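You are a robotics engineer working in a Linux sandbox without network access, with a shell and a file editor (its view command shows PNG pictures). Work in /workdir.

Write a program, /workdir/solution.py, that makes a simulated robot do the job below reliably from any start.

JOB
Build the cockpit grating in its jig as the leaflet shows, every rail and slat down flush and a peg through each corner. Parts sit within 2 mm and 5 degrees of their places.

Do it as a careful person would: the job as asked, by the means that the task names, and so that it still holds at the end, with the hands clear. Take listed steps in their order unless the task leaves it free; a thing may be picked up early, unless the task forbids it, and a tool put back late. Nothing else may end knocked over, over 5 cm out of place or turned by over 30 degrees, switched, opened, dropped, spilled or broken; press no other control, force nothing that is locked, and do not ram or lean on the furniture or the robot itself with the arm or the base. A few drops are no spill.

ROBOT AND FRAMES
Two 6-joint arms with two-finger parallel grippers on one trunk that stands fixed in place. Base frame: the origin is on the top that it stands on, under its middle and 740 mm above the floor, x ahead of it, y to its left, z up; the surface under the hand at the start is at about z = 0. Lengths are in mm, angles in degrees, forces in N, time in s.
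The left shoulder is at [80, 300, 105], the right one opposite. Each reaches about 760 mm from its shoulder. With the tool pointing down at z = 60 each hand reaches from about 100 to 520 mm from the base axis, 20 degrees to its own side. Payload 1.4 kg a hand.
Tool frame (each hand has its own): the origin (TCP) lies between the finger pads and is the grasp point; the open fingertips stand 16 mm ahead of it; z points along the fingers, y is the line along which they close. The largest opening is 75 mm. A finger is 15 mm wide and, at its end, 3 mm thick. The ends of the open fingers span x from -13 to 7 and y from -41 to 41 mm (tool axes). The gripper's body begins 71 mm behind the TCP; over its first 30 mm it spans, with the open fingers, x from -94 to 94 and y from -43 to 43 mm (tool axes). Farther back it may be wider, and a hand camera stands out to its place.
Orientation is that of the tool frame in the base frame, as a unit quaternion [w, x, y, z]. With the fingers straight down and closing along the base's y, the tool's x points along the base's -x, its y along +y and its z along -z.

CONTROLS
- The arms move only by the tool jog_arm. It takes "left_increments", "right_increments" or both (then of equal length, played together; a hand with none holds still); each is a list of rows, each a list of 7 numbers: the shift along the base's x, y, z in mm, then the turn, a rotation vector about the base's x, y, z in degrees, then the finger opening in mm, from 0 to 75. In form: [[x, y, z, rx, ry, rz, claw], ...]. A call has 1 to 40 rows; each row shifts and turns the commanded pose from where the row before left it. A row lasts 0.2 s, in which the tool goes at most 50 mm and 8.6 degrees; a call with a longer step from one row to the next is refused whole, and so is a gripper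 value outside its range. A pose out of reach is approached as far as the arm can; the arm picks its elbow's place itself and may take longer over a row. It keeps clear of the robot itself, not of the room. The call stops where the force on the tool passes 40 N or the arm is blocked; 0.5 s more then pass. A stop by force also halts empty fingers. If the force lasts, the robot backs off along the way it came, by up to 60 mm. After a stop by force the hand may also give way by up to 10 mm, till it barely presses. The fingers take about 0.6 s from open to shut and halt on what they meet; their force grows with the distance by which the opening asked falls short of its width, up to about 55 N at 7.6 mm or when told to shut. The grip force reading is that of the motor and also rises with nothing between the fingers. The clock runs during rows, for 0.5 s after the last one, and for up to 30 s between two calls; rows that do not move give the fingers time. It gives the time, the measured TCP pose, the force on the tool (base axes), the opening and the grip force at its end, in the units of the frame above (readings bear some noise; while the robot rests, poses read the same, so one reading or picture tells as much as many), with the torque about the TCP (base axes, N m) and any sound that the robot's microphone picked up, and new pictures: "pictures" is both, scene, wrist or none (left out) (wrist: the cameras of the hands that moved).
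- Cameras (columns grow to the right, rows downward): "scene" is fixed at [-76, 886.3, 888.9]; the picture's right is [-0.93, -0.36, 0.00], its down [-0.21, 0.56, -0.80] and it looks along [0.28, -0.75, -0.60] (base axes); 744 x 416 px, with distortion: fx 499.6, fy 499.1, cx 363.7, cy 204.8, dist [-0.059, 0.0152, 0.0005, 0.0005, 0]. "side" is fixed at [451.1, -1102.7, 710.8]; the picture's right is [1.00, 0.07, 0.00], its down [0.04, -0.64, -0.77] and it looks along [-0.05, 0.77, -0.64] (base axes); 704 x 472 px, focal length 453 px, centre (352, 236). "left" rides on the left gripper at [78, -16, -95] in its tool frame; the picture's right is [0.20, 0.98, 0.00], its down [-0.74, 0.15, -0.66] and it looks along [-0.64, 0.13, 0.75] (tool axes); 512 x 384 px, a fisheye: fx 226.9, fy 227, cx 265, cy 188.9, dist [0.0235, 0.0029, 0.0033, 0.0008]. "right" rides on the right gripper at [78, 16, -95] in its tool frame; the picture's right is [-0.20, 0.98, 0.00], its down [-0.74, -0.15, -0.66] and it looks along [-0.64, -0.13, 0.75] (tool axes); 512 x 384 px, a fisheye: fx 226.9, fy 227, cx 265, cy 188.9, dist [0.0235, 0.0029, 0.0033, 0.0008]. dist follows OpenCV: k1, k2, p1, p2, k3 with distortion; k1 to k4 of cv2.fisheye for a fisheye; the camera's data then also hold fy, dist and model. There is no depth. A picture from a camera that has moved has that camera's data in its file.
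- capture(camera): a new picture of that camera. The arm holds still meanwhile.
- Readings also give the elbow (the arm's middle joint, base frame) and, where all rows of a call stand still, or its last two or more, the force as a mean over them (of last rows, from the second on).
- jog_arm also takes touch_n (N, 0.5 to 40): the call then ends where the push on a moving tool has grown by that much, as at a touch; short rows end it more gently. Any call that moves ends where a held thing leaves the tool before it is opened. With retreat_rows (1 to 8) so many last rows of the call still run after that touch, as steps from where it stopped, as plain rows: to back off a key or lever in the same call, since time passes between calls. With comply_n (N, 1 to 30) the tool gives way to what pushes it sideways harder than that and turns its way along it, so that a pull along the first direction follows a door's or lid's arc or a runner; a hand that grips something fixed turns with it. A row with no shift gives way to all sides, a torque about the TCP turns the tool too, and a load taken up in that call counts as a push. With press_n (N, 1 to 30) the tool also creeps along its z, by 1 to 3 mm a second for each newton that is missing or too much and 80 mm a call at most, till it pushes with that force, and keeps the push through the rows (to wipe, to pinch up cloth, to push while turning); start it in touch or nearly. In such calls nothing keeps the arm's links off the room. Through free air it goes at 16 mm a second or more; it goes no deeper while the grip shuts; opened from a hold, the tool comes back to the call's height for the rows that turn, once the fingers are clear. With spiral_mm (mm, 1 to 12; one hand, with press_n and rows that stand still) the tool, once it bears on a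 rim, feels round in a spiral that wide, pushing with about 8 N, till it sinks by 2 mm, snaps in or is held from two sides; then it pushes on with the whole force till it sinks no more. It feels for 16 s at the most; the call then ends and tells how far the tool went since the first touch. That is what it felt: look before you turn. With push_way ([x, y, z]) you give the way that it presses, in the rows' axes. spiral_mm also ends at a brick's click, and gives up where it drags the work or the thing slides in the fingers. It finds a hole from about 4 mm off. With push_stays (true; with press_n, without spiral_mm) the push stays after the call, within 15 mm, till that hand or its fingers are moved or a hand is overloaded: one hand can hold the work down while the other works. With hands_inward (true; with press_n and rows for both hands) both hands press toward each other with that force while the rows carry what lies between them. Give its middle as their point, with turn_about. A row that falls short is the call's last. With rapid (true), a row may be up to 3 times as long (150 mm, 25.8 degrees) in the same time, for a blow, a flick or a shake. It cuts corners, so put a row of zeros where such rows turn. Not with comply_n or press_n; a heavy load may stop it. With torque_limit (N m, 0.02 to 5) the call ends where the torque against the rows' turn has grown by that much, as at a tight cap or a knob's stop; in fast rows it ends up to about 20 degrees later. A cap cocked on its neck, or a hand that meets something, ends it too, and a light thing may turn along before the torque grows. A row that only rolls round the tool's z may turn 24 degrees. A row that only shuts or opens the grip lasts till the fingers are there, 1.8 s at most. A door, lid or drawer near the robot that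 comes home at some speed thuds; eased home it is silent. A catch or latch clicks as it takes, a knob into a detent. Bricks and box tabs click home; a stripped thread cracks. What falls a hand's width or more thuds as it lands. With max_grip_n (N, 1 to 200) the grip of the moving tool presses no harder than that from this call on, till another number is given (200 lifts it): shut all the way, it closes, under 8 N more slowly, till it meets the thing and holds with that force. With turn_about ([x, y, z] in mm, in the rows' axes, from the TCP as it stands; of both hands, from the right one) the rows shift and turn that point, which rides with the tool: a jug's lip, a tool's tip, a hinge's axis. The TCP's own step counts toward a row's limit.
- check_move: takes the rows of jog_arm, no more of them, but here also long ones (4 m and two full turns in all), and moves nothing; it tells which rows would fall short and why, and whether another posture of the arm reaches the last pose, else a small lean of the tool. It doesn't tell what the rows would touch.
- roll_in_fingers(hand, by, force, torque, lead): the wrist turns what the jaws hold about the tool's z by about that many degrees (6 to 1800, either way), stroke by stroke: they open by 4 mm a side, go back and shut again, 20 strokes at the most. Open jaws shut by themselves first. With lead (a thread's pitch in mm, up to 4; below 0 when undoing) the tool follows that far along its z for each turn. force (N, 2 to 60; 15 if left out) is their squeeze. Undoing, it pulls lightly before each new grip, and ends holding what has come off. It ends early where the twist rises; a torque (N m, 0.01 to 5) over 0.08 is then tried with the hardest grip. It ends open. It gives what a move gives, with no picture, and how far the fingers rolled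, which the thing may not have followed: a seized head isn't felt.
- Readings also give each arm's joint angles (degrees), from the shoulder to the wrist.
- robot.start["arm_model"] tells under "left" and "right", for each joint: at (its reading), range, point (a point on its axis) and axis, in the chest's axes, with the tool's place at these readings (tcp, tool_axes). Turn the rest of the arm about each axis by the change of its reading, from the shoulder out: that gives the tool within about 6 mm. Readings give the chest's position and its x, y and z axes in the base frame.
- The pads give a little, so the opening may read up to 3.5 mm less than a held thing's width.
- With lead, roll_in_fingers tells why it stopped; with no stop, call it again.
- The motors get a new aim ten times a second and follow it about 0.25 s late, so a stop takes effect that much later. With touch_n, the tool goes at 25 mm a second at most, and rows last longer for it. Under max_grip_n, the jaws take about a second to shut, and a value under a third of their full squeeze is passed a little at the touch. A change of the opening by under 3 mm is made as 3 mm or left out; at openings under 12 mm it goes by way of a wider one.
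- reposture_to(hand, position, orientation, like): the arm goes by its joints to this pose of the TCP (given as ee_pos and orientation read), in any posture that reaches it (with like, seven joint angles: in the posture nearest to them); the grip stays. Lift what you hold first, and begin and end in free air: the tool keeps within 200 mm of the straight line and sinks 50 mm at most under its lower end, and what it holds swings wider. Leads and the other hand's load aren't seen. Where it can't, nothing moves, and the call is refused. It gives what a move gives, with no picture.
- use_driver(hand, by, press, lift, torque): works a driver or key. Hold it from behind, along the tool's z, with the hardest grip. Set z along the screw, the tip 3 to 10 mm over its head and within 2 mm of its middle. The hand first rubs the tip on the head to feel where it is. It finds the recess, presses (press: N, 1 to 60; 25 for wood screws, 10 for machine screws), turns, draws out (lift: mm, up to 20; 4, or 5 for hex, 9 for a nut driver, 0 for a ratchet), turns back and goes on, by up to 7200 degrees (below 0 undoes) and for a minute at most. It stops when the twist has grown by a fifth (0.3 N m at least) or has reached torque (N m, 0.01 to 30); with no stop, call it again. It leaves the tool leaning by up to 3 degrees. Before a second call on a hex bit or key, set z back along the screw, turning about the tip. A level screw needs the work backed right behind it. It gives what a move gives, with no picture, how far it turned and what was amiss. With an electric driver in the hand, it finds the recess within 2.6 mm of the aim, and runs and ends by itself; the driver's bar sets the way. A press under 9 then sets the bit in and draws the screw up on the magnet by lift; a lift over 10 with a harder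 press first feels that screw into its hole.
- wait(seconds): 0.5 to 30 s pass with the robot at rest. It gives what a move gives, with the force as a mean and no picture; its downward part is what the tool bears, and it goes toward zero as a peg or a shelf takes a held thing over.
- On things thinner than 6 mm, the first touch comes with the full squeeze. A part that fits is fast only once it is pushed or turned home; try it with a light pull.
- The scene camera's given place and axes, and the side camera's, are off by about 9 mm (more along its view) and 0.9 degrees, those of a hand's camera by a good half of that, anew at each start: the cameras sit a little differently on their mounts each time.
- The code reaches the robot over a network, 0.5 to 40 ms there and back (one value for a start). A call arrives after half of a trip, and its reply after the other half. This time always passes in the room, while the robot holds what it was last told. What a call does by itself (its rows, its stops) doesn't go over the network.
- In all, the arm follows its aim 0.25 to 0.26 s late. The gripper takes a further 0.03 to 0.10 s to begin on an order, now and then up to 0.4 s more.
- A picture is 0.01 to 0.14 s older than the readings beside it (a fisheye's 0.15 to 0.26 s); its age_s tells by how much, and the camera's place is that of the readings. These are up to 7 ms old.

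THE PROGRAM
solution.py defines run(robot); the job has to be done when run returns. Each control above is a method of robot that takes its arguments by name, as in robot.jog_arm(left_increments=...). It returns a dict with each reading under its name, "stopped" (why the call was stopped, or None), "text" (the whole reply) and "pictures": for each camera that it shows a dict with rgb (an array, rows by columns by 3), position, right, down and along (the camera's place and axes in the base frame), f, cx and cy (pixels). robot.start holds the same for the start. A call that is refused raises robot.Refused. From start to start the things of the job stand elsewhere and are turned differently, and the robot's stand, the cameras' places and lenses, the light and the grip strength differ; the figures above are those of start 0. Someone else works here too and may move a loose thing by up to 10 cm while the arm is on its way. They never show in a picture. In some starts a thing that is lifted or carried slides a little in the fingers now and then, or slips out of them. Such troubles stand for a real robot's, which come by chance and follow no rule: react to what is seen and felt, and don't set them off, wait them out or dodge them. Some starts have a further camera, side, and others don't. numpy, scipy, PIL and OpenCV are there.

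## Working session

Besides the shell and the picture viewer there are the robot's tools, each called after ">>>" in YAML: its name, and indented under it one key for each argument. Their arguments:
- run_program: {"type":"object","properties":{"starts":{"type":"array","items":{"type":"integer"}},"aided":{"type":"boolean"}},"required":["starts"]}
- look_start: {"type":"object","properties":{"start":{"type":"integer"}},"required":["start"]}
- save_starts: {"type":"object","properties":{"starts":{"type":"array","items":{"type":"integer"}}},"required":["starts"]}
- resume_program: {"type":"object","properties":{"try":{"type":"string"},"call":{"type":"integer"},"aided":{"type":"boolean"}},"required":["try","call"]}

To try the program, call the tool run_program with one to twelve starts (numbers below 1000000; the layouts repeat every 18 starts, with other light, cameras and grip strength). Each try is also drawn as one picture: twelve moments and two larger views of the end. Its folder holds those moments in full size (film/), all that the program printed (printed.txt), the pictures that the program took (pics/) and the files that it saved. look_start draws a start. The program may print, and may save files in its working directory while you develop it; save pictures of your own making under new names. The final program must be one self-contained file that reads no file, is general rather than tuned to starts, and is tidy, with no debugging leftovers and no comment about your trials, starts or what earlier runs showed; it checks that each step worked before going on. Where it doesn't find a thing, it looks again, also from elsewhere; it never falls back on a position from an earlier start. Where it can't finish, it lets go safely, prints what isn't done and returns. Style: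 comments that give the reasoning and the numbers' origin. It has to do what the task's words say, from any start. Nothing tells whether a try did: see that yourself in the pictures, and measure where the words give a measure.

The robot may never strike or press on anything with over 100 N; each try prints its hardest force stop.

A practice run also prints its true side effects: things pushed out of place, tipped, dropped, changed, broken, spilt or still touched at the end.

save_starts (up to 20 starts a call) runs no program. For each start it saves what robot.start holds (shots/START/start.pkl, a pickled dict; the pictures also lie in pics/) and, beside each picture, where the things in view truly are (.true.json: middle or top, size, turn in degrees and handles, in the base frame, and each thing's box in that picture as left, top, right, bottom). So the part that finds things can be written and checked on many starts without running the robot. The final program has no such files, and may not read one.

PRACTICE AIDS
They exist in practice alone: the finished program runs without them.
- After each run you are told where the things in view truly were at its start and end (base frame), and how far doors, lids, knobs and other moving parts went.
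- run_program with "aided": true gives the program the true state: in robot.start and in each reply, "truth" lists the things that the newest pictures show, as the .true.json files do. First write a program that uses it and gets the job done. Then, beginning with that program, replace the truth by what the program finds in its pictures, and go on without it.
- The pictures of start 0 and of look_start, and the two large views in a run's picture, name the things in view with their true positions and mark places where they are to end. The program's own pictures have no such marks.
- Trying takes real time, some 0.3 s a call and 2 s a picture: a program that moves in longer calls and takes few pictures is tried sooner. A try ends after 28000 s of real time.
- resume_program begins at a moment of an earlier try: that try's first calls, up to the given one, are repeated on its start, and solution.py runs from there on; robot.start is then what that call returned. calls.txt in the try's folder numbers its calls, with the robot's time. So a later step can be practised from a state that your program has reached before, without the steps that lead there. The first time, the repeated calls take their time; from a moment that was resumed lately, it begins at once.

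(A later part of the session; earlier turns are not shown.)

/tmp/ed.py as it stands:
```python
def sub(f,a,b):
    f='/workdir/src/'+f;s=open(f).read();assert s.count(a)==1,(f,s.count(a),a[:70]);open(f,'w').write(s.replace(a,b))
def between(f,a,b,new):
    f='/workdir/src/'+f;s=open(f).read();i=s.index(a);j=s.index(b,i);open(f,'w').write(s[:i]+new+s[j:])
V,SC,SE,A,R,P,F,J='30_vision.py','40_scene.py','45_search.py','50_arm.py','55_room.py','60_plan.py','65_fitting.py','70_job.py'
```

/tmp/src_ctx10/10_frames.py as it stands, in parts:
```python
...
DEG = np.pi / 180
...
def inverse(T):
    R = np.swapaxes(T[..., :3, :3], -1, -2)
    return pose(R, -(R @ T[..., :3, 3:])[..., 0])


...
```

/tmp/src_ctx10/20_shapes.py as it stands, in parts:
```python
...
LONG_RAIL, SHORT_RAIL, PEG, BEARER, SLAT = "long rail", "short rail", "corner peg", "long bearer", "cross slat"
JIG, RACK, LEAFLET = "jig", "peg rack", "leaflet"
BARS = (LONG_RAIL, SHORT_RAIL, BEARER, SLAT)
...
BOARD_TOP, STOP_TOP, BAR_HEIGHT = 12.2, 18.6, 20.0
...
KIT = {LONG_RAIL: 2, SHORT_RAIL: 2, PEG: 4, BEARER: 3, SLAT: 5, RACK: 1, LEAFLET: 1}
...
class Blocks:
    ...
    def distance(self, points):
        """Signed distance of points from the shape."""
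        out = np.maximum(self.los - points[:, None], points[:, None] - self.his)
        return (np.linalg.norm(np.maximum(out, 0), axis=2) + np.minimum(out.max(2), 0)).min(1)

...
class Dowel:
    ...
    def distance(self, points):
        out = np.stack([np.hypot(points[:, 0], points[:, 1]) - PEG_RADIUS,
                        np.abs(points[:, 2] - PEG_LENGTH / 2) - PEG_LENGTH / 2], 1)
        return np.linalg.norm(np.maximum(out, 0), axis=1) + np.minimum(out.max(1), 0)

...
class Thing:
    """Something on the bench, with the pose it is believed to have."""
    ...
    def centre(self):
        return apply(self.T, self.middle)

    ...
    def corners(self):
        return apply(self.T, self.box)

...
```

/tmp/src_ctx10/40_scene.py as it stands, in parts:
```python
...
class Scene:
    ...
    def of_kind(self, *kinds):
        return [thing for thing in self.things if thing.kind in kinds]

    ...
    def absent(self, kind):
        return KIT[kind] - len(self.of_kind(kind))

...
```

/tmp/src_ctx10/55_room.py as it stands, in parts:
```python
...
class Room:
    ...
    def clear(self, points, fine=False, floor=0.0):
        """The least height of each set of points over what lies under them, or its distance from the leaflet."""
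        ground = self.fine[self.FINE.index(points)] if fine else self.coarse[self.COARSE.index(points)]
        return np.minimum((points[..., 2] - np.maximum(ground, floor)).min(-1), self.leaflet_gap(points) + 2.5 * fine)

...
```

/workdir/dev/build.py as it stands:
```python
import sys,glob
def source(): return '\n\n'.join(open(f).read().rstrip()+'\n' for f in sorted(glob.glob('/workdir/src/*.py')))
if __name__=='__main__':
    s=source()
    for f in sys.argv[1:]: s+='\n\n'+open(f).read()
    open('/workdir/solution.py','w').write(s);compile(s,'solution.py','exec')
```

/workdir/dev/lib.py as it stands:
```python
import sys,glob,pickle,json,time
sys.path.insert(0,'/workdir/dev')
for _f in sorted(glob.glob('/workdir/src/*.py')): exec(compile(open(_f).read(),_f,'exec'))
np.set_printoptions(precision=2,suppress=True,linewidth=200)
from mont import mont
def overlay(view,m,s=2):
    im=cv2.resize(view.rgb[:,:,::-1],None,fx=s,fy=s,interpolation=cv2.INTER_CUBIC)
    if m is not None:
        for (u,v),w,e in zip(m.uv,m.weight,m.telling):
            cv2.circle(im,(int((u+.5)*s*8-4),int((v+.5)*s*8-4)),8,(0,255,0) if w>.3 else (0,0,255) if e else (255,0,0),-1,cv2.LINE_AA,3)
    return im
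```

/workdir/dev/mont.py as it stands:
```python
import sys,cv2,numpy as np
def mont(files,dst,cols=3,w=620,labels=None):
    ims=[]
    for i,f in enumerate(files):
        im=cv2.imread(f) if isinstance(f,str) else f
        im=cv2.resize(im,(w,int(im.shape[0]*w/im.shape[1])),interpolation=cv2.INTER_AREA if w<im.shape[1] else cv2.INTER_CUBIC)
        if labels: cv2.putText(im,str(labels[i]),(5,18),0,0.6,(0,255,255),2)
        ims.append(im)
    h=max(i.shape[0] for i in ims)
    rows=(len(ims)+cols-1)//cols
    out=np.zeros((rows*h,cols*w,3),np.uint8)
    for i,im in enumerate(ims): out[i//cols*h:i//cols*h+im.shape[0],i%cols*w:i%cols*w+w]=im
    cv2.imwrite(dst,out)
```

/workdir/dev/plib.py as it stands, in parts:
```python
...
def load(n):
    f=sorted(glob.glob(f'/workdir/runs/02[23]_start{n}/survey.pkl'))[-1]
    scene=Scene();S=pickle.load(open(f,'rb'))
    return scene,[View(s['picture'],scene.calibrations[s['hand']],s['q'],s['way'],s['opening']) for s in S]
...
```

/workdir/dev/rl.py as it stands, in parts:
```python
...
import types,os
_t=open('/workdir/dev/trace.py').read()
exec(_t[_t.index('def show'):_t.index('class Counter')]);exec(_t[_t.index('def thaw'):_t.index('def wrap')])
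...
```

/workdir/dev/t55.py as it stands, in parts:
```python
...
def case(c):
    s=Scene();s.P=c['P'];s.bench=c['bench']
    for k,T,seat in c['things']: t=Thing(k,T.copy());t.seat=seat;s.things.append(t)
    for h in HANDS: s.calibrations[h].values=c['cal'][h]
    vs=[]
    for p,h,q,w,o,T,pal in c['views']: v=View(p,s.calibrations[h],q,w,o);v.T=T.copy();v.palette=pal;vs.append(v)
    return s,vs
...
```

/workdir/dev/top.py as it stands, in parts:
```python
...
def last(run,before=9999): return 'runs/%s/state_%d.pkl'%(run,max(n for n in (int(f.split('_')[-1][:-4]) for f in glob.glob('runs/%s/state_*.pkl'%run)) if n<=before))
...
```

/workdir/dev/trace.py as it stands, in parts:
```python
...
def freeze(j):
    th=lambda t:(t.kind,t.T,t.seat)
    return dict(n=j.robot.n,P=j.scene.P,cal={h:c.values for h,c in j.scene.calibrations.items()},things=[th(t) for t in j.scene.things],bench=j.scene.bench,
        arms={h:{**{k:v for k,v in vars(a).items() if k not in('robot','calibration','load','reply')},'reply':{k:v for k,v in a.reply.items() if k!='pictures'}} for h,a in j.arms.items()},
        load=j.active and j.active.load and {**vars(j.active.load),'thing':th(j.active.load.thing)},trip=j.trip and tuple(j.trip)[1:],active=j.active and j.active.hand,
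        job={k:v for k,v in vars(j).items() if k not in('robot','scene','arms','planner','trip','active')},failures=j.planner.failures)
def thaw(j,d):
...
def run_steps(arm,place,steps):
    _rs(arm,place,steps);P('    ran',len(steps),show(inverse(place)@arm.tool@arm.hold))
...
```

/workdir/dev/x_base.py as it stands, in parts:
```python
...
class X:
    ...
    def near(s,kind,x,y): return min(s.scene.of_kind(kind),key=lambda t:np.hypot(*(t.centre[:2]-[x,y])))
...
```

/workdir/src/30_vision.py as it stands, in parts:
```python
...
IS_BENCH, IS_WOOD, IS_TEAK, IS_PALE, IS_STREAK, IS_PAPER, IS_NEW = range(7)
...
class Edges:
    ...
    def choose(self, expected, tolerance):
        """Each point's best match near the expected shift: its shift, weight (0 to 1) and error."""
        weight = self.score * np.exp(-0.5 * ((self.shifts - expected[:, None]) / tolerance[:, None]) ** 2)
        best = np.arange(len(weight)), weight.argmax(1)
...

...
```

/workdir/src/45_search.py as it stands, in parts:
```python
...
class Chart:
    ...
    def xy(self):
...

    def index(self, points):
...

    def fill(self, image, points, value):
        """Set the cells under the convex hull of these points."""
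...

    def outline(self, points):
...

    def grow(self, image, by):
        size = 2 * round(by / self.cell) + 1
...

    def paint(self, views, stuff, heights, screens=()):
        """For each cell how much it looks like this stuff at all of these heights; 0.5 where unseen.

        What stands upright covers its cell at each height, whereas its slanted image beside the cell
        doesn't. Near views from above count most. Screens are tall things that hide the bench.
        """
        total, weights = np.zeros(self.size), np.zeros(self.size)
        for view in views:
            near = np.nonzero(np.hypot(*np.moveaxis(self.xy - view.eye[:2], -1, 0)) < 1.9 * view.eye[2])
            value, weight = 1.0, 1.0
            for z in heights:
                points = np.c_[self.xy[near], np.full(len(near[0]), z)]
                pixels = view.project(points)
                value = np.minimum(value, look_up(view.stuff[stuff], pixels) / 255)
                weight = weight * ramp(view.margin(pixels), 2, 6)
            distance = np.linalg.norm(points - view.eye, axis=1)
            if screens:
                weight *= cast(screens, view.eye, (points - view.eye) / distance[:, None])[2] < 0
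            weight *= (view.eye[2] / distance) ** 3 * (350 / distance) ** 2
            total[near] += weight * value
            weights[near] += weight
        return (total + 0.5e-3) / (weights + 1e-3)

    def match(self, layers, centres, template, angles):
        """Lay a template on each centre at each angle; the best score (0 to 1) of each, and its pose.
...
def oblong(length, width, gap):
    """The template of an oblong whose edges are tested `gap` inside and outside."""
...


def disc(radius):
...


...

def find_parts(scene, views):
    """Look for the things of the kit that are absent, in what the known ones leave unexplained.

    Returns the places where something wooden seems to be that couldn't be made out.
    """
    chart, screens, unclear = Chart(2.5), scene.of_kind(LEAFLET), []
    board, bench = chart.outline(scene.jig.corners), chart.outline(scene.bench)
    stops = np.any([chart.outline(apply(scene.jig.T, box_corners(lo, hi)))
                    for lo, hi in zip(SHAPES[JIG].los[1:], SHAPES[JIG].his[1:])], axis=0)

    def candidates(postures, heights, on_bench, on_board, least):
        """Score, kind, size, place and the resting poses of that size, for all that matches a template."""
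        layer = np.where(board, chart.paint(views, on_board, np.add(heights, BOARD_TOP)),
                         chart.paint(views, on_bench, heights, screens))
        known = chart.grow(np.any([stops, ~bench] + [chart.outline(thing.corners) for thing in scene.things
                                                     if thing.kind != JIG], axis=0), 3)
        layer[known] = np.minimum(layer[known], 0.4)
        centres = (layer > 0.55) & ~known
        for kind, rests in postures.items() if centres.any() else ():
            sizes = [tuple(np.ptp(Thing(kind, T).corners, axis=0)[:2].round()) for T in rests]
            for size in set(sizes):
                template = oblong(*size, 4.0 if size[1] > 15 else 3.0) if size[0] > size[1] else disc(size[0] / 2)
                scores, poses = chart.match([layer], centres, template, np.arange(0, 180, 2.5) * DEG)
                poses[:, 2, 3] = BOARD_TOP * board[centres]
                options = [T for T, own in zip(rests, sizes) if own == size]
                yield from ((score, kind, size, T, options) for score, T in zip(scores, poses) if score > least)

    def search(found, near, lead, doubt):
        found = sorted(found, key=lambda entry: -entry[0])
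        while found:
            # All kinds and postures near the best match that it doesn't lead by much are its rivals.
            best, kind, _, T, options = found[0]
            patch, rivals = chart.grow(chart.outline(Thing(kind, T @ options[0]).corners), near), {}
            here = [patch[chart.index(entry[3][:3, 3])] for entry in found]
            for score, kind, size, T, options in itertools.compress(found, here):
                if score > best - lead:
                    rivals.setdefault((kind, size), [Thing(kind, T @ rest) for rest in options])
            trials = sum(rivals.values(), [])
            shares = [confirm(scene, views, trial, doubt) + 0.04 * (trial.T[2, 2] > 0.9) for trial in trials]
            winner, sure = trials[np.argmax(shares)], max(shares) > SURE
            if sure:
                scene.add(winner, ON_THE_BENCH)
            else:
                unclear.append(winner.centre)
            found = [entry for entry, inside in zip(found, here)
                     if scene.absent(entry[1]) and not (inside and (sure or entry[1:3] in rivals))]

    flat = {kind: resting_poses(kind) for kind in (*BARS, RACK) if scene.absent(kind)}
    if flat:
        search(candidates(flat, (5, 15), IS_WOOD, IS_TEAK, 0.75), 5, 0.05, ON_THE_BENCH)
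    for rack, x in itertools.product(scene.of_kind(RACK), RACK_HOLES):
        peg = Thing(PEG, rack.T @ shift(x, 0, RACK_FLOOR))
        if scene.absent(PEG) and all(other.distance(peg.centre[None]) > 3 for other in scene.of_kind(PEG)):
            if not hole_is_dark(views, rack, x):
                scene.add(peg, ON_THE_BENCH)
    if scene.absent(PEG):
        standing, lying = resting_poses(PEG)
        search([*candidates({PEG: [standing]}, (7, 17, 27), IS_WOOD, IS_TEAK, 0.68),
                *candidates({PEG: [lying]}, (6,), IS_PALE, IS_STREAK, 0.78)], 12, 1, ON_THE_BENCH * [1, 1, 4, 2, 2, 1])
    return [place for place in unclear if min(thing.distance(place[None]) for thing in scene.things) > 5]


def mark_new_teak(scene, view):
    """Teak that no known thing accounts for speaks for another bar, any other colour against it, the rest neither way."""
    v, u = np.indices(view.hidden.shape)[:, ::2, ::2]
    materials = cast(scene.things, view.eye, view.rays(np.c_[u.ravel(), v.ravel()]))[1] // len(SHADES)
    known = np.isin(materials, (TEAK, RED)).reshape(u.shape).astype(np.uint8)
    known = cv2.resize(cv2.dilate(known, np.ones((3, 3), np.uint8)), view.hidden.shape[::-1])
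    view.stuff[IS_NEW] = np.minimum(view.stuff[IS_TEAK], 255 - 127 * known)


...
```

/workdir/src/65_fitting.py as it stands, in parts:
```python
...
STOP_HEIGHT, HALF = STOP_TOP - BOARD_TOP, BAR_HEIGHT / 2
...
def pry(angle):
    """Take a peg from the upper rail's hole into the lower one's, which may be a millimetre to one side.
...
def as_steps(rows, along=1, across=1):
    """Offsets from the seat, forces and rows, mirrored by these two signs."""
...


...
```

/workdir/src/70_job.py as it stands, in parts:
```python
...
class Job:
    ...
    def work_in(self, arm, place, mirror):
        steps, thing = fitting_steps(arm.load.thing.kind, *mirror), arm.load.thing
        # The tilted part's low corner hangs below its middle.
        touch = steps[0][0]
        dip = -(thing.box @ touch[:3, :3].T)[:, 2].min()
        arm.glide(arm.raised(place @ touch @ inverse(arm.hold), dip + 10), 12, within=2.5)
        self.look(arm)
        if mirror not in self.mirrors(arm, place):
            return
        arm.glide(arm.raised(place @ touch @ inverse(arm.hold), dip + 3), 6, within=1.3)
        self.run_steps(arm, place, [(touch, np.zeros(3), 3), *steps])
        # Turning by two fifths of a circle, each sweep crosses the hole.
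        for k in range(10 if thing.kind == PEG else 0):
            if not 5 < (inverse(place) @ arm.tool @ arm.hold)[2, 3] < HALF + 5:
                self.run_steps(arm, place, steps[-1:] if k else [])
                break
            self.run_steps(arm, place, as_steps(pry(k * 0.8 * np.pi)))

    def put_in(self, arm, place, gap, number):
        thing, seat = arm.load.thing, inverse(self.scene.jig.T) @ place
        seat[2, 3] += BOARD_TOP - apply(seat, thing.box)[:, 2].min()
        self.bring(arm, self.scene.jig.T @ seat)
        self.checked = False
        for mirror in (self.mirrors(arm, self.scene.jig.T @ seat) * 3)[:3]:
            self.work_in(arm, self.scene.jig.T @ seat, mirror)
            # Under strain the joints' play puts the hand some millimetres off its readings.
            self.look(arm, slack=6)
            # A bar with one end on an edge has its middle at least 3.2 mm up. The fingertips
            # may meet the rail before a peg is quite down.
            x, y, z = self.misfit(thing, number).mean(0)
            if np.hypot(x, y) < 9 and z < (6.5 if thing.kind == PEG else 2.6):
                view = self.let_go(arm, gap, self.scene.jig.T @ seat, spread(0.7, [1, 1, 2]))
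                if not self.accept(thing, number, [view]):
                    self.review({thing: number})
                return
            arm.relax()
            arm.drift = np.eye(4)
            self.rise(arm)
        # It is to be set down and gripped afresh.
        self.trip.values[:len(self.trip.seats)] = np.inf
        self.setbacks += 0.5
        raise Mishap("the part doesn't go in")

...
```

```bash
cd /workdir && cat dev/t55.py && cat > /tmp/e1.py <<'EOF'
exec(open('/tmp/ed.py').read())
between(J,"        # Turning by two fifths of a circle","    def put_in(",'''
        def on_lower_rail():
            return thing.kind == PEG and 5 < (inverse(place) @ arm.tool @ arm.hold)[2, 3] < HALF + 5

        if on_lower_rail():
            # Turning by two fifths of a circle, each sweep crosses the hole.
            for k in range(10):
                self.run_steps(arm, place, as_steps(pry(k * 0.8 * np.pi)))
                if not on_lower_rail():
                    break
            self.run_steps(arm, place, steps[-1:])

''')
sub(SE,"points = np.c_[self.xy[near], np.full(len(near[0]), z)]","points = np.c_[self.xy[near], np.broadcast_to(z, self.size)[near]]")
between(SE,"    def candidates(postures","    def search(",'''    def candidates(postures, heights, stuffs, least):
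        """Score, kind, size, place and the resting poses of that size, for all that matches a template.

        `stuffs` is what tells the thing from the bench, from the board and, if it may lie on one, from a bar.
        """
        bars = scene.of_kind(*BARS) if stuffs[2:] else []
        surface, ground = np.float32(board), np.float32(BOARD_TOP * board)
        for bar in bars:
            chart.fill(surface, bar.corners, 2)
            chart.fill(ground, bar.corners, bar.corners[:, 2].max())
        layer = np.choose(surface.astype(int), [chart.paint(views, stuff, [ground + z for z in heights], screens) for stuff in stuffs])
        known = chart.grow(np.any([stops, ~bench] + [chart.outline(thing.corners) for thing in scene.things
                                                     if thing.kind != JIG and thing not in bars], axis=0), 3)
        layer[known] = np.minimum(layer[known], 0.4)
        centres = (layer > 0.55) & ~known
        for kind, rests in postures.items() if centres.any() else ():
            sizes = [tuple(np.ptp(Thing(kind, T).corners, axis=0)[:2].round()) for T in rests]
            for size in set(sizes):
                template = oblong(*size, 4.0 if size[1] > 15 else 3.0) if size[0] > size[1] else disc(size[0] / 2)
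                scores, poses = chart.match([layer], centres, template, np.arange(0, 180, 2.5) * DEG)
                poses[:, 2, 3] = ground[centres]
                options = [T for T, own in zip(rests, sizes) if own == size]
                yield from ((score, kind, size, T, options) for score, T in zip(scores, poses) if score > least)

''')
sub(SE,"(5, 15), IS_WOOD, IS_TEAK, 0.75)","(5, 15), (IS_WOOD, IS_TEAK), 0.75)")
sub(SE,"(7, 17, 27), IS_WOOD, IS_TEAK, 0.68)","(7, 17, 27), (IS_WOOD, IS_TEAK, IS_PALE), 0.68)")
sub(SE,"(6,), IS_PALE, IS_STREAK, 0.78)","(6,), (IS_PALE, IS_STREAK, IS_PALE), 0.78)")
s=open('/workdir/dev/trace.py').read()
s=s.replace("if k not in('robot','scene','arms','planner','trip','active')}","if k not in('robot','scene','arms','planner','trip','active','proud')}")
open('/workdir/dev/trace.py','w').write(s)
EOF
cp -r src /tmp/src_ctx11_0 && python /tmp/e1.py && python - <<'EOF'
import pickle
C=pickle.load(open('/workdir/dev/lying.pkl','rb'))
for i,c in enumerate(C): print(i,c['run'],c['ns'],[(list(map(float,t[0])),t[1]) for t in c['truth']])
EOF
```

```text
exec(open('/workdir/dev/lib.py').read())
def case(c):
    s=Scene();s.P=c['P'];s.bench=c['bench']
    for k,T,seat in c['things']: t=Thing(k,T.copy());t.seat=seat;s.things.append(t)
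    for h in HANDS: s.calibrations[h].values=c['cal'][h]
    vs=[]
    for p,h,q,w,o,T,pal in c['views']: v=View(p,s.calibrations[h],q,w,o);v.T=T.copy();v.palette=pal;vs.append(v)
    return s,vs
CASES=pickle.load(open('/workdir/dev/lying.pkl','rb'))[1:]
if sys.argv[0].endswith('t55.py'):
  rows=[]
  for c in CASES:
    s,vs=case(c);row=[]
    for v in vs:
        u=v.project(np.array(c['truth'][0][0],float));x,y=np.clip(u,[30,22],[481,361]).astype(int)
        for im in (v.rgb,np.stack([v.stuff[IS_PALE],v.stuff[IS_WOOD],v.stuff[IS_TEAK]],-1)): row.append(cv2.resize(im[y-22:y+22,x-30:x+30,::-1],None,fx=3,fy=3,interpolation=cv2.INTER_CUBIC))
    rows.append(np.hstack(row))
  cv2.imwrite('/tmp/a.png',np.vstack(rows))
0 030_start0 [86, 89, 92] [([370.0, -280.0, 18.0], 90)]
1 030_start0 [168, 170, 172] [([503.0, -504.0, 6.0], 90)]
2 030_start0 [220, 223, 225] [([234.0, -497.0, 6.0], 90)]
3 030_start0 [258, 260, 262] [([220.0, -505.0, 6.0], 90)]
4 030_start0 [312, 314, 316] [([127.0, -264.0, 6.0], 90)]
5 030_start1 [64, 66, 68] [([411.0, -440.0, 6.0], 90)]
6 030_start1 [108, 111, 113] [([571.0, -582.0, 6.0], 90)]
7 030_start2 [64, 66, 68] [([508.0, -335.0, 6.0], 90)]
8 030_start2 [134, 136, 138] [([491.0, -338.0, 6.0], 90)]
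9 030_start2 [171, 173, 175] [([54.0, -101.0, 6.0], 90)]
10 030_start2 [208, 211, 213] [([532.0, -330.0, 6.0], 90)]
11 030_start3 [64, 66, 68] [([428.0, -533.0, 6.0], 90)]
12 030_start3 [104, 106, 108] [([571.0, -512.0, 6.0], 90)]
13 034_start36 [181, 183, 185] [([198.0, -413.0, 6.0], 90)]
14 034_start36 [200, 202, 204] [([198.0, -413.0, 6.0], 90)]
15 034_start36 [218, 220, 223] [([569.0, -359.0, 6.0], 90)]
16 034_start37 [280, 282, 284] []
17 034_start39 [161, 163, 165] [([145.0, -517.0, 6.0], 90)]
18 034_start39 [236, 239, 241] [([145.0, -517.0, 6.0], 90)]
19 034_start39 [343, 345, 347] [([145.0, -517.0, 6.0], 90)]
20 034_start41 [147, 149, 151] [([543.0, -331.0, 6.0], 90)]
21 034_start41 [165, 167, 169] [([543.0, -331.0, 6.0], 90)]
22 034_start41 [186, 189, 191] [([555.0, -504.0, 6.0], 90)]
23 034_start44 [190, 192, 194] [([429.0, -374.0, 6.0], 90)]
24 034_start44 [211, 214, 216] [([483.0, -260.0, 6.0], 90)]
25 034_start44 [268, 270, 272] [([483.0, -260.0, 6.0], 90)]
26 034_start46 [177, 180, 182] [([407.0, -18.0, 6.0], 90)]
27 034_start46 [196, 199, 201] [([429.0, -234.0, 6.0], 90)]
28 034_start46 [268, 270, 272] [([428.0, -233.0, 6.0], 90)]
29 034_start46 [308, 310, 312] [([428.0, -233.0, 6.0], 90)]
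30 034_start46 [432, 435, 437] [([246.0, 295.0, 38.0], 90)]
31 034_start48 [188, 190, 192] [([273.0, -378.0, 6.0], 90)]
32 034_start48 [228, 230, 232] [([459.0, -378.0, 6.0], 90)]
33 034_start48 [247, 249, 251] [([459.0, -378.0, 6.0], 90)]
34 034_start50 [174, 176, 178] [([256.0, -517.0, 6.0], 90)]
35 034_start50 [219, 221, 223] [([549.0, -314.0, 6.0], 90)]
36 034_start50 [237, 239, 241] [([549.0, -314.0, 6.0], 90)]
37 034_start50 [344, 346, 348] [([547.0, -316.0, 6.0], 90)]
38 034_start50 [369, 372, 374] [([547.0, -316.0, 6.0], 90)]
```

```bash
cd /workdir && cat > dev/t59.py <<'EOF'
"""pegs on bars"""
exec(open('/workdir/dev/t55.py').read())
C=pickle.load(open('/workdir/dev/lying.pkl','rb'))
LOG=[];_c=confirm
def confirm(scene,views,thing,doubt):
    s=_c(scene,views,thing,doubt);LOG.append('%s(%d,%d,%d)%.2f'%('S' if thing.T[2,2]>.7 else 'L',*thing.centre,s));return s
KIT[PEG]=9
for i in map(int,sys.argv[1:]) if sys.argv[1:] else range(1,len(C)):
    c=C[i];s,vs=case(c);LOG.clear();t=time.time();n=len(s.things);u=find_parts(s,vs)
    print(i,'%ds'%(time.time()-t),' '.join(LOG[:5]),len(LOG),'added',[tuple(t.centre.round().astype(int).tolist()) for t in s.things[n:]],'unclear',len(u),flush=True)
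EOF
python dev/t59.py 16 19 30 2>&1 | tail
```

```text
16 1s S(329,-295,49)0.76 S(256,-614,16)0.18 S(217,-633,16)0.17 S(594,-435,16)0.16 S(588,-518,16)0.15 32 added [(330, -295, 49)] unclear 27
19 2s L(294,-96,38)0.85 S(282,-93,49)0.34 S(352,218,16)0.15 S(282,-228,49)0.15 L(283,-220,38)0.24 38 added [(294, -97, 38)] unclear 24
30 1s S(504,648,16)0.23 S(533,615,16)0.21 S(476,677,16)0.23 S(421,738,16)0.19 S(446,705,16)0.21 36 added [(245, 294, 38)] unclear 24
```

```bash
cd /workdir && cat > /tmp/e1.py <<'EOF'
exec(open('/tmp/ed.py').read())
between(SE,"        bars = scene.of_kind(*BARS) if","        layer[known] =",'''        surface, ground = np.float32(board), np.float32(BOARD_TOP * board)
        for bar in scene.of_kind(*BARS) if stuffs[2:] else ():
            chart.fill(surface, bar.corners, 2)
            chart.fill(ground, bar.corners, bar.corners[:, 2].max())
        layer = np.choose(surface.astype(int), [chart.paint(views, stuff, [ground + z for z in heights], screens) for stuff in stuffs])
        known = np.any([stops, ~bench] + [chart.outline(thing.corners) for thing in scene.things if thing.kind != JIG], axis=0)
        known = chart.grow(known, 3) & (surface < 2)
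''')
EOF
python /tmp/e1.py; python dev/t59.py 2>&1 | tail -40
```

```text
1 1s L(503,-504,5)0.83 S(494,-497,17)0.44 L(370,-282,18)0.50 S(525,-323,16)0.32 S(236,-59,16)0.13 19 added [(504, -505, 6)] unclear 13
2 1s L(233,-496,5)0.81 L(369,-282,18)0.45 S(707,-545,16)0.22 S(321,-9,16)0.03 S(231,-60,16)0.20 25 added [(233, -496, 6)] unclear 19
3 1s L(220,-504,5)0.80 S(216,-499,17)0.36 L(369,-282,18)0.60 S(337,-58,16)0.09 S(229,-57,17)0.34 17 added [(221, -505, 6), (369, -282, 18)] unclear 6
4 1s L(126,-264,5)0.82 S(139,-253,16)0.08 S(503,-462,16)0.17 S(222,-61,16)0.15 L(369,-279,18)0.62 27 added [(126, -265, 6), (370, -280, 18)] unclear 19
5 1s L(443,-349,5)0.81 S(438,-352,16)0.33 L(409,-439,5)0.71 S(420,-430,16)0.15 S(592,-850,16)0.13 9 added [(444, -349, 6), (409, -440, 6)] unclear 3
6 1s L(569,-581,5)0.76 S(566,-570,17)0.40 S(361,-312,37)0.19 L(443,-348,5)0.78 S(443,-361,16)0.23 15 added [(570, -581, 6), (443, -349, 6)] unclear 5
7 1s L(507,-334,5)0.72 S(498,-329,17)0.55 S(460,-517,17)0.21 S(273,-19,29)0.15 S(195,-401,16)0.26 20 added [(508, -334, 6)] unclear 14
8 1s L(491,-337,5)0.78 S(500,-340,16)0.28 S(273,-19,29)0.15 S(314,-19,29)0.15 S(352,-19,29)0.17 10 added [(491, -338, 6)] unclear 7
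9 1s L(54,-100,5)0.71 S(63,-106,17)0.41 S(192,-20,17)0.12 S(249,-19,17)0.09 S(392,-377,16)0.20 26 added [(54, -100, 6)] unclear 14
10 1s L(532,-330,5)0.75 S(525,-321,17)0.27 S(187,-19,16)0.18 S(265,-26,29)0.10 S(306,-20,29)0.18 14 added [(532, -330, 6)] unclear 10
11 1s L(427,-532,5)0.74 S(425,-536,16)0.36 S(461,-64,16)0.14 L(452,-72,5)0.53 S(255,-5,16)0.22 30 added [(428, -533, 6)] unclear 19
12 0s L(569,-511,5)0.78 S(580,-511,16)0.20 S(474,-66,16)0.28 S(455,-61,16)0.09 S(417,-54,17)0.11 6 added [(570, -512, 6)] unclear 3
13 1s S(425,-266,49)0.13 L(434,-266,38)0.54 S(385,-266,49)0.18 L(376,-266,38)0.43 S(349,-267,49)0.16 29 added [(198, -412, 6), (547, -661, 17), (385, -624, 17)] unclear 16
14 1s L(471,-518,5)0.83 S(463,-511,16)0.25 S(470,-262,49)0.16 S(394,-263,49)0.11 S(437,-263,49)0.13 13 added [(471, -518, 6)] unclear 11
15 1s S(352,-266,49)0.19 L(335,-264,38)0.31 S(393,-266,49)0.14 L(399,-264,38)0.20 S(429,-266,49)0.13 22 added [(569, -359, 6)] unclear 16
16 1s S(329,-295,49)0.76 S(222,-625,16)0.17 S(357,-849,16)0.12 S(256,-614,16)0.18 S(492,-132,29)0.06 19 added [(330, -295, 49)] unclear 16
17 1s S(308,-264,49)0.12 S(426,-572,16)0.42 S(361,-857,17)0.10 S(398,-855,17)0.14 S(337,-261,49)0.09 20 added [] unclear 19
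18 1s L(369,-655,5)0.83 S(375,-657,17)0.33 S(295,-262,49)0.27 L(306,-268,38)0.31 S(379,-264,49)0.16 35 added [(369, -655, 6)] unclear 25
19 1s L(294,-96,38)0.85 S(282,-93,49)0.34 S(282,-228,49)0.15 L(283,-220,38)0.24 S(358,221,16)0.14 24 added [(294, -97, 38)] unclear 20
20 1s L(542,-331,5)0.74 S(530,-327,17)0.47 S(427,-265,49)0.18 S(392,-265,49)0.22 S(558,-852,16)0.11 8 added [(542, -331, 6)] unclear 6
21 1s L(94,-282,5)0.70 S(97,-283,17)0.12 S(391,-440,16)0.13 S(390,-408,16)0.15 S(434,-501,16)0.14 27 added [(95, -282, 6)] unclear 18
22 1s L(555,-504,5)0.77 S(564,-503,16)0.26 S(342,-264,49)0.17 S(432,-266,49)0.11 S(389,-265,49)0.14 13 added [(555, -505, 6)] unclear 10
23 1s L(428,-373,5)0.78 S(415,-374,16)0.23 S(210,56,17)0.16 S(339,60,17)0.24 S(297,58,17)0.14 25 added [(429, -374, 6)] unclear 14
24 1s L(482,-260,5)0.70 S(482,-247,17)0.18 S(317,-561,16)0.28 S(399,44,16)0.15 S(424,-280,49)0.16 20 added [(482, -260, 6)] unclear 15
25 1s L(126,-437,5)0.81 S(122,-455,16)0.13 S(285,-265,49)0.19 L(274,-263,38)0.22 S(247,-264,49)0.09 14 added [(126, -438, 6)] unclear 6
26 1s L(407,-17,5)0.82 S(401,-28,16)0.30 S(373,273,29)0.11 S(387,131,49)0.16 L(577,-258,5)0.56 16 added [(407, -18, 6), (578, -258, 6)] unclear 12
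27 1s L(428,-233,5)0.83 S(417,-236,16)0.34 S(467,92,29)0.06 S(537,1,16)0.20 S(616,-68,16)0.13 13 added [(429, -233, 6)] unclear 9
28 2s S(185,151,17)0.41 L(194,159,5)0.75 S(200,163,16)0.50 S(425,-76,16)0.08 S(527,14,16)0.20 45 added [(194, 159, 6)] unclear 21
29 1s S(190,-89,16)0.87 S(530,-61,16)0.15 S(530,-39,16)0.16 S(533,-18,16)0.13 S(530,-117,16)0.19 22 added [(190, -90, 17)] unclear 11
30 0s L(245,294,38)0.86 S(252,301,49)0.30 S(418,732,16)0.19 S(528,617,16)0.21 S(501,642,16)0.20 9 added [(245, 294, 38)] unclear 5
31 1s L(271,-378,5)0.84 S(263,-388,17)0.06 S(261,-279,49)0.04 S(492,-249,29)0.08 L(425,-620,5)0.00 16 added [(272, -378, 6)] unclear 13
32 1s L(458,-377,5)0.81 S(467,-374,16)0.27 L(460,-620,5)0.00 S(349,-267,49)0.13 S(390,-268,49)0.11 6 added [(458, -378, 6)] unclear 4
33 1s S(349,-271,49)0.16 L(360,-269,37)0.27 S(313,-269,49)0.27 L(323,-269,38)0.28 L(567,-568,5)0.72 24 added [(567, -568, 6)] unclear 13
34 1s S(457,-265,49)0.18 L(451,-260,38)0.16 L(255,-516,5)0.89 S(259,-525,16)0.34 S(347,-264,49)0.18 31 added [(256, -516, 6)] unclear 19
35 1s L(549,-313,5)0.81 S(541,-320,16)0.33 S(499,-195,49)0.20 L(542,-157,18)0.53 S(164,-346,16)0.17 25 added [(549, -314, 6)] unclear 20
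36 1s L(571,-303,5)0.79 S(572,-311,16)0.35 S(496,-167,49)0.23 S(495,-201,49)0.11 S(495,-219,49)0.19 12 added [(572, -303, 6)] unclear 9
37 1s S(466,-113,49)0.20 L(455,-114,38)0.29 S(358,66,17)0.86 S(426,-113,49)0.20 L(418,-114,38)0.28 14 added [(358, 66, 17)] unclear 7
38 1s L(307,-217,18)0.65 S(345,195,16)0.11 S(426,195,16)0.17 S(389,195,16)0.22 S(460,121,16)0.14 25 added [(307, -217, 18)] unclear 23
```

```bash
cd /workdir && cat dev/lib.py && ls /tmp/src_ctx11_0 && diff <(cat /tmp/src_ctx11_0/*.py) <(cat src/*.py)
```

```text
import sys,glob,pickle,json,time
sys.path.insert(0,'/workdir/dev')
for _f in sorted(glob.glob('/workdir/src/*.py')): exec(compile(open(_f).read(),_f,'exec'))
np.set_printoptions(precision=2,suppress=True,linewidth=200)
from mont import mont
def overlay(view,m,s=2):
    im=cv2.resize(view.rgb[:,:,::-1],None,fx=s,fy=s,interpolation=cv2.INTER_CUBIC)
    if m is not None:
        for (u,v),w,e in zip(m.uv,m.weight,m.telling):
            cv2.circle(im,(int((u+.5)*s*8-4),int((v+.5)*s*8-4)),8,(0,255,0) if w>.3 else (0,0,255) if e else (255,0,0),-1,cv2.LINE_AA,3)
    return im
10_frames.py
20_shapes.py
30_vision.py
40_scene.py
45_search.py
50_arm.py
55_room.py
60_plan.py
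65_fitting.py
70_job.py
1055c1055
<                 points = np.c_[self.xy[near], np.full(len(near[0]), z)]
---
>                 points = np.c_[self.xy[near], np.broadcast_to(z, self.size)[near]]
1235,1240c1235,1246
<     def candidates(postures, heights, on_bench, on_board, least):
<         """Score, kind, size, place and the resting poses of that size, for all that matches a template."""
<         layer = np.where(board, chart.paint(views, on_board, np.add(heights, BOARD_TOP)),
<                          chart.paint(views, on_bench, heights, screens))
<         known = chart.grow(np.any([stops, ~bench] + [chart.outline(thing.corners) for thing in scene.things
<                                                      if thing.kind != JIG], axis=0), 3)
---
>     def candidates(postures, heights, stuffs, least):
>         """Score, kind, size, place and the resting poses of that size, for all that matches a template.
> 
>         `stuffs` is what tells the thing from the bench, from the board and, if it may lie on one, from a bar.
>         """
>         surface, ground = np.float32(board), np.float32(BOARD_TOP * board)
>         for bar in scene.of_kind(*BARS) if stuffs[2:] else ():
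>             chart.fill(surface, bar.corners, 2)
>             chart.fill(ground, bar.corners, bar.corners[:, 2].max())
>         layer = np.choose(surface.astype(int), [chart.paint(views, stuff, [ground + z for z in heights], screens) for stuff in stuffs])
>         known = np.any([stops, ~bench] + [chart.outline(thing.corners) for thing in scene.things if thing.kind != JIG], axis=0)
>         known = chart.grow(known, 3) & (surface < 2)
1248c1254
<                 poses[:, 2, 3] = BOARD_TOP * board[centres]
---
>                 poses[:, 2, 3] = ground[centres]
1274c1280
<         search(candidates(flat, (5, 15), IS_WOOD, IS_TEAK, 0.75), 5, 0.05, ON_THE_BENCH)
---
>         search(candidates(flat, (5, 15), (IS_WOOD, IS_TEAK), 0.75), 5, 0.05, ON_THE_BENCH)
1282,1283c1288,1289
<         search([*candidates({PEG: [standing]}, (7, 17, 27), IS_WOOD, IS_TEAK, 0.68),
<                 *candidates({PEG: [lying]}, (6,), IS_PALE, IS_STREAK, 0.78)], 12, 1, ON_THE_BENCH * [1, 1, 4, 2, 2, 1])
---
>         search([*candidates({PEG: [standing]}, (7, 17, 27), (IS_WOOD, IS_TEAK, IS_PALE), 0.68),
>                 *candidates({PEG: [lying]}, (6,), (IS_PALE, IS_STREAK, IS_PALE), 0.78)], 12, 1, ON_THE_BENCH * [1, 1, 4, 2, 2, 1])
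2375,2380c2381,2391
<         # Turning by two fifths of a circle, each sweep crosses the hole.
<         for k in range(10 if thing.kind == PEG else 0):
<             if not 5 < (inverse(place) @ arm.tool @ arm.hold)[2, 3] < HALF + 5:
<                 self.run_steps(arm, place, steps[-1:] if k else [])
<                 break
<             self.run_steps(arm, place, as_steps(pry(k * 0.8 * np.pi)))
---
> 
>         def on_lower_rail():
>             return thing.kind == PEG and 5 < (inverse(place) @ arm.tool @ arm.hold)[2, 3] < HALF + 5
> 
>         if on_lower_rail():
>             # Turning by two fifths of a circle, each sweep crosses the hole.
>             for k in range(10):
>                 self.run_steps(arm, place, as_steps(pry(k * 0.8 * np.pi)))
>                 if not on_lower_rail():
>                     break
>             self.run_steps(arm, place, steps[-1:])
```

```bash
cd /workdir && cat > dev/t60.py <<'EOF'
"""pegs: true number absent, old vs new search"""
exec(open('/workdir/dev/t55.py').read())
C=pickle.load(open('/workdir/dev/lying.pkl','rb'))
new=find_parts
_s=open('/tmp/src_ctx11_0/45_search.py').read();exec(_s[_s.index('def find_parts'):_s.index('def mark_new')]);old=find_parts
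for i in range(1,len(C)):
    out=''
    for f in (old,new):
        s,vs=case(C[i]);n=len(s.things);ab=s.absent(PEG);u=f(s,vs)
        out+=' | %s u%d'%([tuple(t.centre.round().astype(int).tolist()) for t in s.things[n:]],len(u))
    print(i,ab,out,flush=True)
EOF
python dev/t60.py
```

```text
1 1  | [(504, -505, 6)] u0 | [(504, -505, 6)] u0
2 1  | [(233, -496, 6)] u0 | [(233, -496, 6)] u0
3 1  | [(221, -505, 6)] u0 | [(221, -505, 6)] u0
4 1  | [(126, -265, 6)] u0 | [(126, -265, 6)] u0
5 2  | [(444, -349, 6), (409, -440, 6)] u0 | [(444, -349, 6), (409, -440, 6)] u0
6 2  | [(570, -581, 6), (443, -349, 6)] u0 | [(570, -581, 6), (443, -349, 6)] u1
7 1  | [(508, -334, 6)] u0 | [(508, -334, 6)] u0
8 1  | [(491, -338, 6)] u0 | [(491, -338, 6)] u0
9 1  | [(54, -100, 6)] u0 | [(54, -100, 6)] u0
10 1  | [(532, -330, 6)] u0 | [(532, -330, 6)] u0
11 1  | [(428, -533, 6)] u0 | [(428, -533, 6)] u0
12 1  | [(570, -512, 6)] u0 | [(570, -512, 6)] u0
13 1  | [(198, -412, 6)] u0 | [(198, -412, 6)] u3
14 1  | [(471, -518, 6)] u0 | [(471, -518, 6)] u0
15 1  | [(569, -359, 6)] u0 | [(569, -359, 6)] u3
16 1  | [] u18 | [(330, -295, 49)] u0
17 1  | [] u17 | [] u19
18 1  | [(369, -655, 6)] u0 | [(369, -655, 6)] u0
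19 1  | [] u15 | [(294, -97, 38)] u0
20 1  | [(542, -331, 6)] u0 | [(542, -331, 6)] u0
21 1  | [(95, -282, 6)] u0 | [(95, -282, 6)] u0
22 1  | [(555, -505, 6)] u0 | [(555, -505, 6)] u0
23 1  | [(429, -374, 6)] u0 | [(429, -374, 6)] u0
24 1  | [(482, -260, 6)] u0 | [(482, -260, 6)] u0
25 1  | [(126, -438, 6)] u0 | [(126, -438, 6)] u0
26 1  | [(407, -18, 6)] u0 | [(407, -18, 6)] u0
27 1  | [(429, -233, 6)] u0 | [(429, -233, 6)] u0
28 1  | [(194, 159, 6)] u0 | [(194, 159, 6)] u0
29 1  | [(190, -90, 17)] u0 | [(190, -90, 17)] u0
30 1  | [] u6 | [(245, 294, 38)] u0
31 1  | [(272, -378, 6)] u0 | [(272, -378, 6)] u0
32 1  | [(458, -378, 6)] u0 | [(458, -378, 6)] u0
33 1  | [(567, -568, 6)] u0 | [(567, -568, 6)] u2
34 1  | [(256, -516, 6)] u0 | [(256, -516, 6)] u1
35 1  | [(549, -314, 6)] u0 | [(549, -314, 6)] u0
36 1  | [(572, -303, 6)] u0 | [(572, -303, 6)] u0
37 1  | [(358, 66, 17)] u0 | [(358, 66, 17)] u1
38 1  | [(307, -217, 18)] u0 | [(307, -217, 18)] u0
```

```bash
cd /workdir && cat > /tmp/e1.py <<'EOF'
exec(open('/tmp/ed.py').read())
sub(SE,"unclear.append(winner.centre)","unclear.append((max(shares), winner.centre))")
sub(SE,"    return [place for place in unclear if min(thing.distance(place[None]) for thing in scene.things) > 5]",
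"""    places = [place for _, place in sorted(unclear, key=lambda entry: entry[0])]
    return [place for place in places if min(thing.distance(place[None]) for thing in scene.things) > 5][-8:]""")
sub(SE,"Returns the places where something wooden seems to be that couldn't be made out.","Returns up to eight places where something wooden seems to be that couldn't be made out, the likeliest last.")
EOF
python /tmp/e1.py; cat dev/t17.py; cat dev/plib.py | head -40; (timeout 560 python dev/t17.py 0 1 2 3 4 5 6 7 > /tmp/t17a.txt 2>&1 & timeout 560 python dev/t17.py 8 9 10 12 13 14 15 16 17 > /tmp/t17b.txt 2>&1; wait); cat /tmp/t17a.txt /tmp/t17b.txt | cut -c1-200
```

```text
exec(open('/workdir/dev/plib.py').read())
LOG=[]
_c=confirm
def confirm(scene,views,thing,doubt):
    s=_c(scene,views,thing,doubt);LOG.append((thing,s));return s
for n in map(int,sys.argv[1:]):
    scene,views=booted(n);t=time.time()
    find_leaflet(scene,views);find_bench(scene,views);LOG.clear();leads=find_parts(scene,views)
    ok=[s for k,s in LOG if k in scene.things]
    no=[(round(s,2),k.kind,k.centre[:2].round().tolist()) for k,s in LOG if min(t.distance(k.centre[None])[0] for t in scene.things)>5]
    print('start',n,'time',round(time.time()-t),'least',np.sort(ok)[:3],'rejected',len(no),sorted(no)[-1:],'leads',np.round(leads)[:,:2].tolist() if leads else '');compare(scene,n);sys.stdout.flush()
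    if 0: pickle.dump(([(k.kind,k.T) for k in scene.things],scene.bench),open(f'/workdir/dev/world_{n}.pkl','wb'))
exec(open('/workdir/dev/lib.py').read())
import layouts
def load(n):
    f=sorted(glob.glob(f'/workdir/runs/02[23]_start{n}/survey.pkl'))[-1]
    scene=Scene();S=pickle.load(open(f,'rb'))
    return scene,[View(s['picture'],scene.calibrations[s['hand']],s['q'],s['way'],s['opening']) for s in S]
def boot(scene,views):
    for h in HANDS:
        own=[v for v in views if v.calibration.hand==h and v.opening>70];c=scene.calibrations[h]
        tips=find_fingertips([v.rgb for v in own],own[0].lens,c.mount(),own[0].opening)
        if tips is not None: scene.learn_mount(h,own[0].lens,tips,own[0].opening)
        else: print('NO TIPS',h)
    views[:]=[v for v in views if v.opening<70]
    for v in views: v.reset()
    t=time.time();calibrate_on_jig(scene,views);jig,=scene.of_kind(JIG)
    for v in sorted(views,key=lambda v:-v.sight_of(jig)): scene.observe(v,tries=2)
    for v in views: v.reset()
    print('jig',jig.T[:2,3],round(heading(jig.T)/DEG,1),['%.2f'%v.edges.agreement(jig)[0] for v in views if v.edges and v.edges.agreement(jig)[1]>50],round(time.time()-t))
    return jig
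def compare(scene,n):
    T=layouts.truth(n);left=[t for t in scene.things if t.kind in (*BARS,PEG)];ds=[]
    for t in T:
        c=[k for k in left if k.kind==t['name'] and np.linalg.norm(k.centre-t['centre'])<30]
        if not c: print('  MISSING',t['name'],t['centre'],t['yaw']);continue
        k=min(c,key=lambda k:np.linalg.norm(k.centre-t['centre']));left.remove(k);ds.append(k.centre-t['centre'])
        per=360 if 'rail' in k.kind else 180
        d=(heading(k.T)/DEG-t['yaw']+per/2)%per-per/2
        if k.T[2,2]<.9 or k.kind!=PEG and abs(d)>3: print('  WRONG',t['name'],t['centre'],t['yaw'],round(d),k.T[2,2].round(2))
    for k in left: print('  EXTRA',k.kind,k.centre)

def booted(n):
    scene,views=load(n);P,c,T=pickle.load(open(f'/workdir/dev/boot_{n}.pkl','rb'))
    scene.P=P;scene.things=[Thing(JIG,T)]
    for h in HANDS: scene.calibrations[h].values=c[h]
    views=[v for v in views if v.opening<70]
    for v in views: v.reset()
    return scene,views
start 0 time 34 least [0.73 0.78 0.82] rejected 0 [] leads 
start 1 time 34 least [0.78 0.8  0.81] rejected 0 [] leads 
start 2 time 37 least [0.74 0.75 0.79] rejected 0 [] leads 
  EXTRA corner peg [ 451.65 -497.48   17.  ]
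start 3 time 35 least [0.78 0.8  0.82] rejected 0 [] leads 
start 4 time 36 least [0.8 0.8 0.8] rejected 2 [(0.68, 'corner peg', [681.0, -438.0])] leads 
start 5 time 42 least [0.76 0.82 0.82] rejected 1 [(0.56, 'corner peg', [600.0, -525.0])] leads 
start 6 time 36 least [0.72 0.74 0.79] rejected 2 [(0.64, 'corner peg', [385.0, -782.0])] leads 
start 7 time 40 least [0.74 0.76 0.8 ] rejected 2 [(0.69, 'corner peg', [756.0, -407.0])] leads 
start 8 time 46 least [0.77 0.79 0.8 ] rejected 1 [(0.61, 'corner peg', [582.0, -611.0])] leads 
start 9 time 36 least [0.79 0.83 0.83] rejected 0 [] leads 
start 10 time 38 least [0.78 0.79 0.79] rejected 0 [] leads 
start 12 time 37 least [0.79 0.81 0.82] rejected 1 [(0.56, 'corner peg', [673.0, -537.0])] leads 
start 13 time 37 least [0.77 0.8  0.8 ] rejected 0 [] leads 
start 14 time 32 least [0.75 0.78 0.8 ] rejected 0 [] leads 
start 15 time 38 least [0.73 0.77 0.78] rejected 0 [] leads 
start 16 time 34 least [0.76 0.76 0.76] rejected 0 [] leads 
start 17 time 14 least [0.82 0.82 0.84] rejected 1 [(0.58, 'corner peg', [669.0, -517.0])] leads 
```

```bash
cd /workdir && python dev/build.py dev/trace.py && (timeout 500 python dev/mock.py 3 > /tmp/m3.txt 2>&1 & timeout 500 python dev/mock.py 4 > /tmp/m4.txt 2>&1; wait); tail -n 4 /tmp/m3.txt /tmp/m4.txt | cut -c1-250; cat dev/s.py
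```

```text
==> /tmp/m3.txt <==
  File "/workdir/dev/mock.py", line 109, in work
    t=min([t for t in m.things if t.kind in BARS],key=lambda t:t.distance(apply(steps[0][0],TIP)[None])[0]);t.T=m.job._end
                                                                                                                ^^^^^^^^^^
AttributeError: 'Job' object has no attribute '_end'

==> /tmp/m4.txt <==
The grating is built.
mock done: calls 454 pics 147 sim s 721 real 279
"""one line per start: a letter code per event, plus the notable lines"""
import sys,glob,re
for d in sorted(glob.glob('/workdir/runs/%s_start%s'%(sys.argv[1],sys.argv[2] if len(sys.argv)>2 else '*'))):
    out=[]
    for l in open(d+'/out.txt'):
        n=(re.search(r'#(\d+)',l) or [0,''])[1]
        if 'FETCH' in l: m=re.search(r'FETCH (\S+) (\w).*askew (\S+)',l);out.append(' %s:%s%s%s'%(n,m[1],m[2],'~' if abs(float(m[3]))>5 else ''))
        elif 'WORK' in l: out.append('W')
        elif 'ran 6' in l: out.append('p')
        elif 'SETDOWN' in l: out.append('D')
        elif 'ACCEPT' in l: out.append('+')
        elif 'REJECT' in l: out.append('[%s rej %s]'%(n,l.split()[3]))
        elif 'PRESS' in l: out.append('P')
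        elif 'CHECK' in l: out.append(' %s:CHECK'%n)
        elif 'PUTBACK' in l: out.append('B')
        elif 'SLIDE' in l: out.append('~')
        elif 'SWING' in l: out.append(' %s:SWING'%n)
        elif 'LOST' in l: out.append('[%s lost %s]'%(n,l.split()[-1]))
        elif 'INSPECT' in l: out.append('I')
        elif 'SURVEYED' in l: out.append(' S%s%s'%(n,re.search(r'absent (\{.*?\})',l)[1].replace('{}','')))
        elif 'MISHAP' in l: out.append('[%s !%s]'%(n,l.split('Mishap: ')[-1].strip()[-28:]))
        elif '!!' in l: out.append('[!!%s]'%l.strip()[3:70])
        elif 'END cpu' in l: out.append(' '+l.strip()[:120])
        elif 'Error' in l: out.append(l)
    s=''.join(out);s=re.sub(r'(\[\d+ ![^\]]*\])\1+',r'\1*',s)
    print(d.split('/')[-1],s[:1800],'\n')
```

```bash
cd /workdir && sed -n 85,135p dev/mock.py; tail -n 14 /tmp/m3.txt | cut -c1-200; ls /tmp/mock* 2>/dev/null | head
```

```text
                                g[1,3]-=apply(g,t.middle)[1];s.held[h]=(t,g);s.open[h]=w-1.;break
                    else: s.open[h]=r[6]
                for t in s.things:
                    if not(s.held[h] and s.held[h][0] is t):
                        pts=apply(T,[[x,y*(s.open[h]/2+th),z] for z,x0,x1,th in FINGER[1:] for x in (x0,x1) for y in (1,-1)]+[[78,0,-95]])
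                        if t.distance(pts).min()<-1.5 and (s.calls,t.kind) not in s.warn: s.warn.add((s.calls,t.kind));print('MOCK hit',s.calls,h,t.kind,t.centre.round())
        s.t+=.5;o=s.reply(text)
        if pictures: o['pictures']={h:s.render(h) for h,r in (('left',left_increments),('right',right_increments)) if r}
        return o
    def drop(s,t):
        jig=[k for k in s.things if k.kind==JIG][0];c=t.centre
        z=BOARD_TOP if jig.distance(np.array([[*c[:2],5]]))[0]<0 else 0
        t.T=pose(rot_z(heading(t.T)),(*c[:2],z))
        if z and 'SEATS' in G:
            S=min([jig.T@T@pose(rot_z(a)) for T in G['SEATS'][t.kind] for a in (0,np.pi)],key=lambda S:np.abs(S-t.T)[:,3].sum()+np.abs(S-t.T).sum())
            if np.linalg.norm(S[:3,3]-t.T[:3,3])<4: t.T=S
if __name__=='__main__':
    os.makedirs('/workdir/dev/mockrun',exist_ok=True);os.chdir('/workdir/dev/mockrun');os.system('rm -f *')
    m=Mock(int(sys.argv[1]),aided='aided' in sys.argv);t=time.time();G['MOCK']=m
    W=Arm.work
    def work(a,steps):
        # no walls here: land on the last pose
        T,p=steps[-1][:2]
        if not a.load:
            t=min([t for t in m.things if t.kind in BARS],key=lambda t:t.distance(apply(steps[0][0],TIP)[None])[0]);t.T=m.job._end
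        m.pin=a.joints(T);W(a,steps);m.pin=None;a.aim=a.q.copy();m.cmd[a.hand]=forward(a.hand,a.q)
    Arm.work=work
    G['wrap'](Job,'swing',lambda j,p:setattr(j,'_end',p.end))
    G['run'](m);print('mock done: calls',m.calls,'pics',m.pics,'sim s',round(m.t),'real',round(time.time()-t))
    self.set_down(arm, choice.place, choice.gap)
    ~~~~~~~~~~~~~^^^^^^^^^^^^^^^^^^^^^^^^^^^^^^^
  File "solution.py", line 2643, in g
    o=f(s,*a,**k)
  File "solution.py", line 2362, in set_down
    self.let_go(arm, gap, shift(*((arm.tool @ arm.hold)[:2, 3] - place[:2, 3])) @ place, ON_THE_BENCH)
    ~~~~~~~~~~~^^^^^^^^^^^^^^^^^^^^^^^^^^^^^^^^^^^^^^^^^^^^^^^^^^^^^^^^^^^^^^^^^^^^^^^^^^^^^^^^^^^^^^^
  File "solution.py", line 2348, in let_go
    arm.work([(start, apply(start, TIP), (0, 0, -3), 3)])
    ~~~~~~~~^^^^^^^^^^^^^^^^^^^^^^^^^^^^^^^^^^^^^^^^^^^^^
  File "/workdir/dev/mock.py", line 109, in work
    t=min([t for t in m.things if t.kind in BARS],key=lambda t:t.distance(apply(steps[0][0],TIP)[None])[0]);t.T=m.job._end
                                                                                                                ^^^^^^^^^^
AttributeError: 'Job' object has no attribute '_end'
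```

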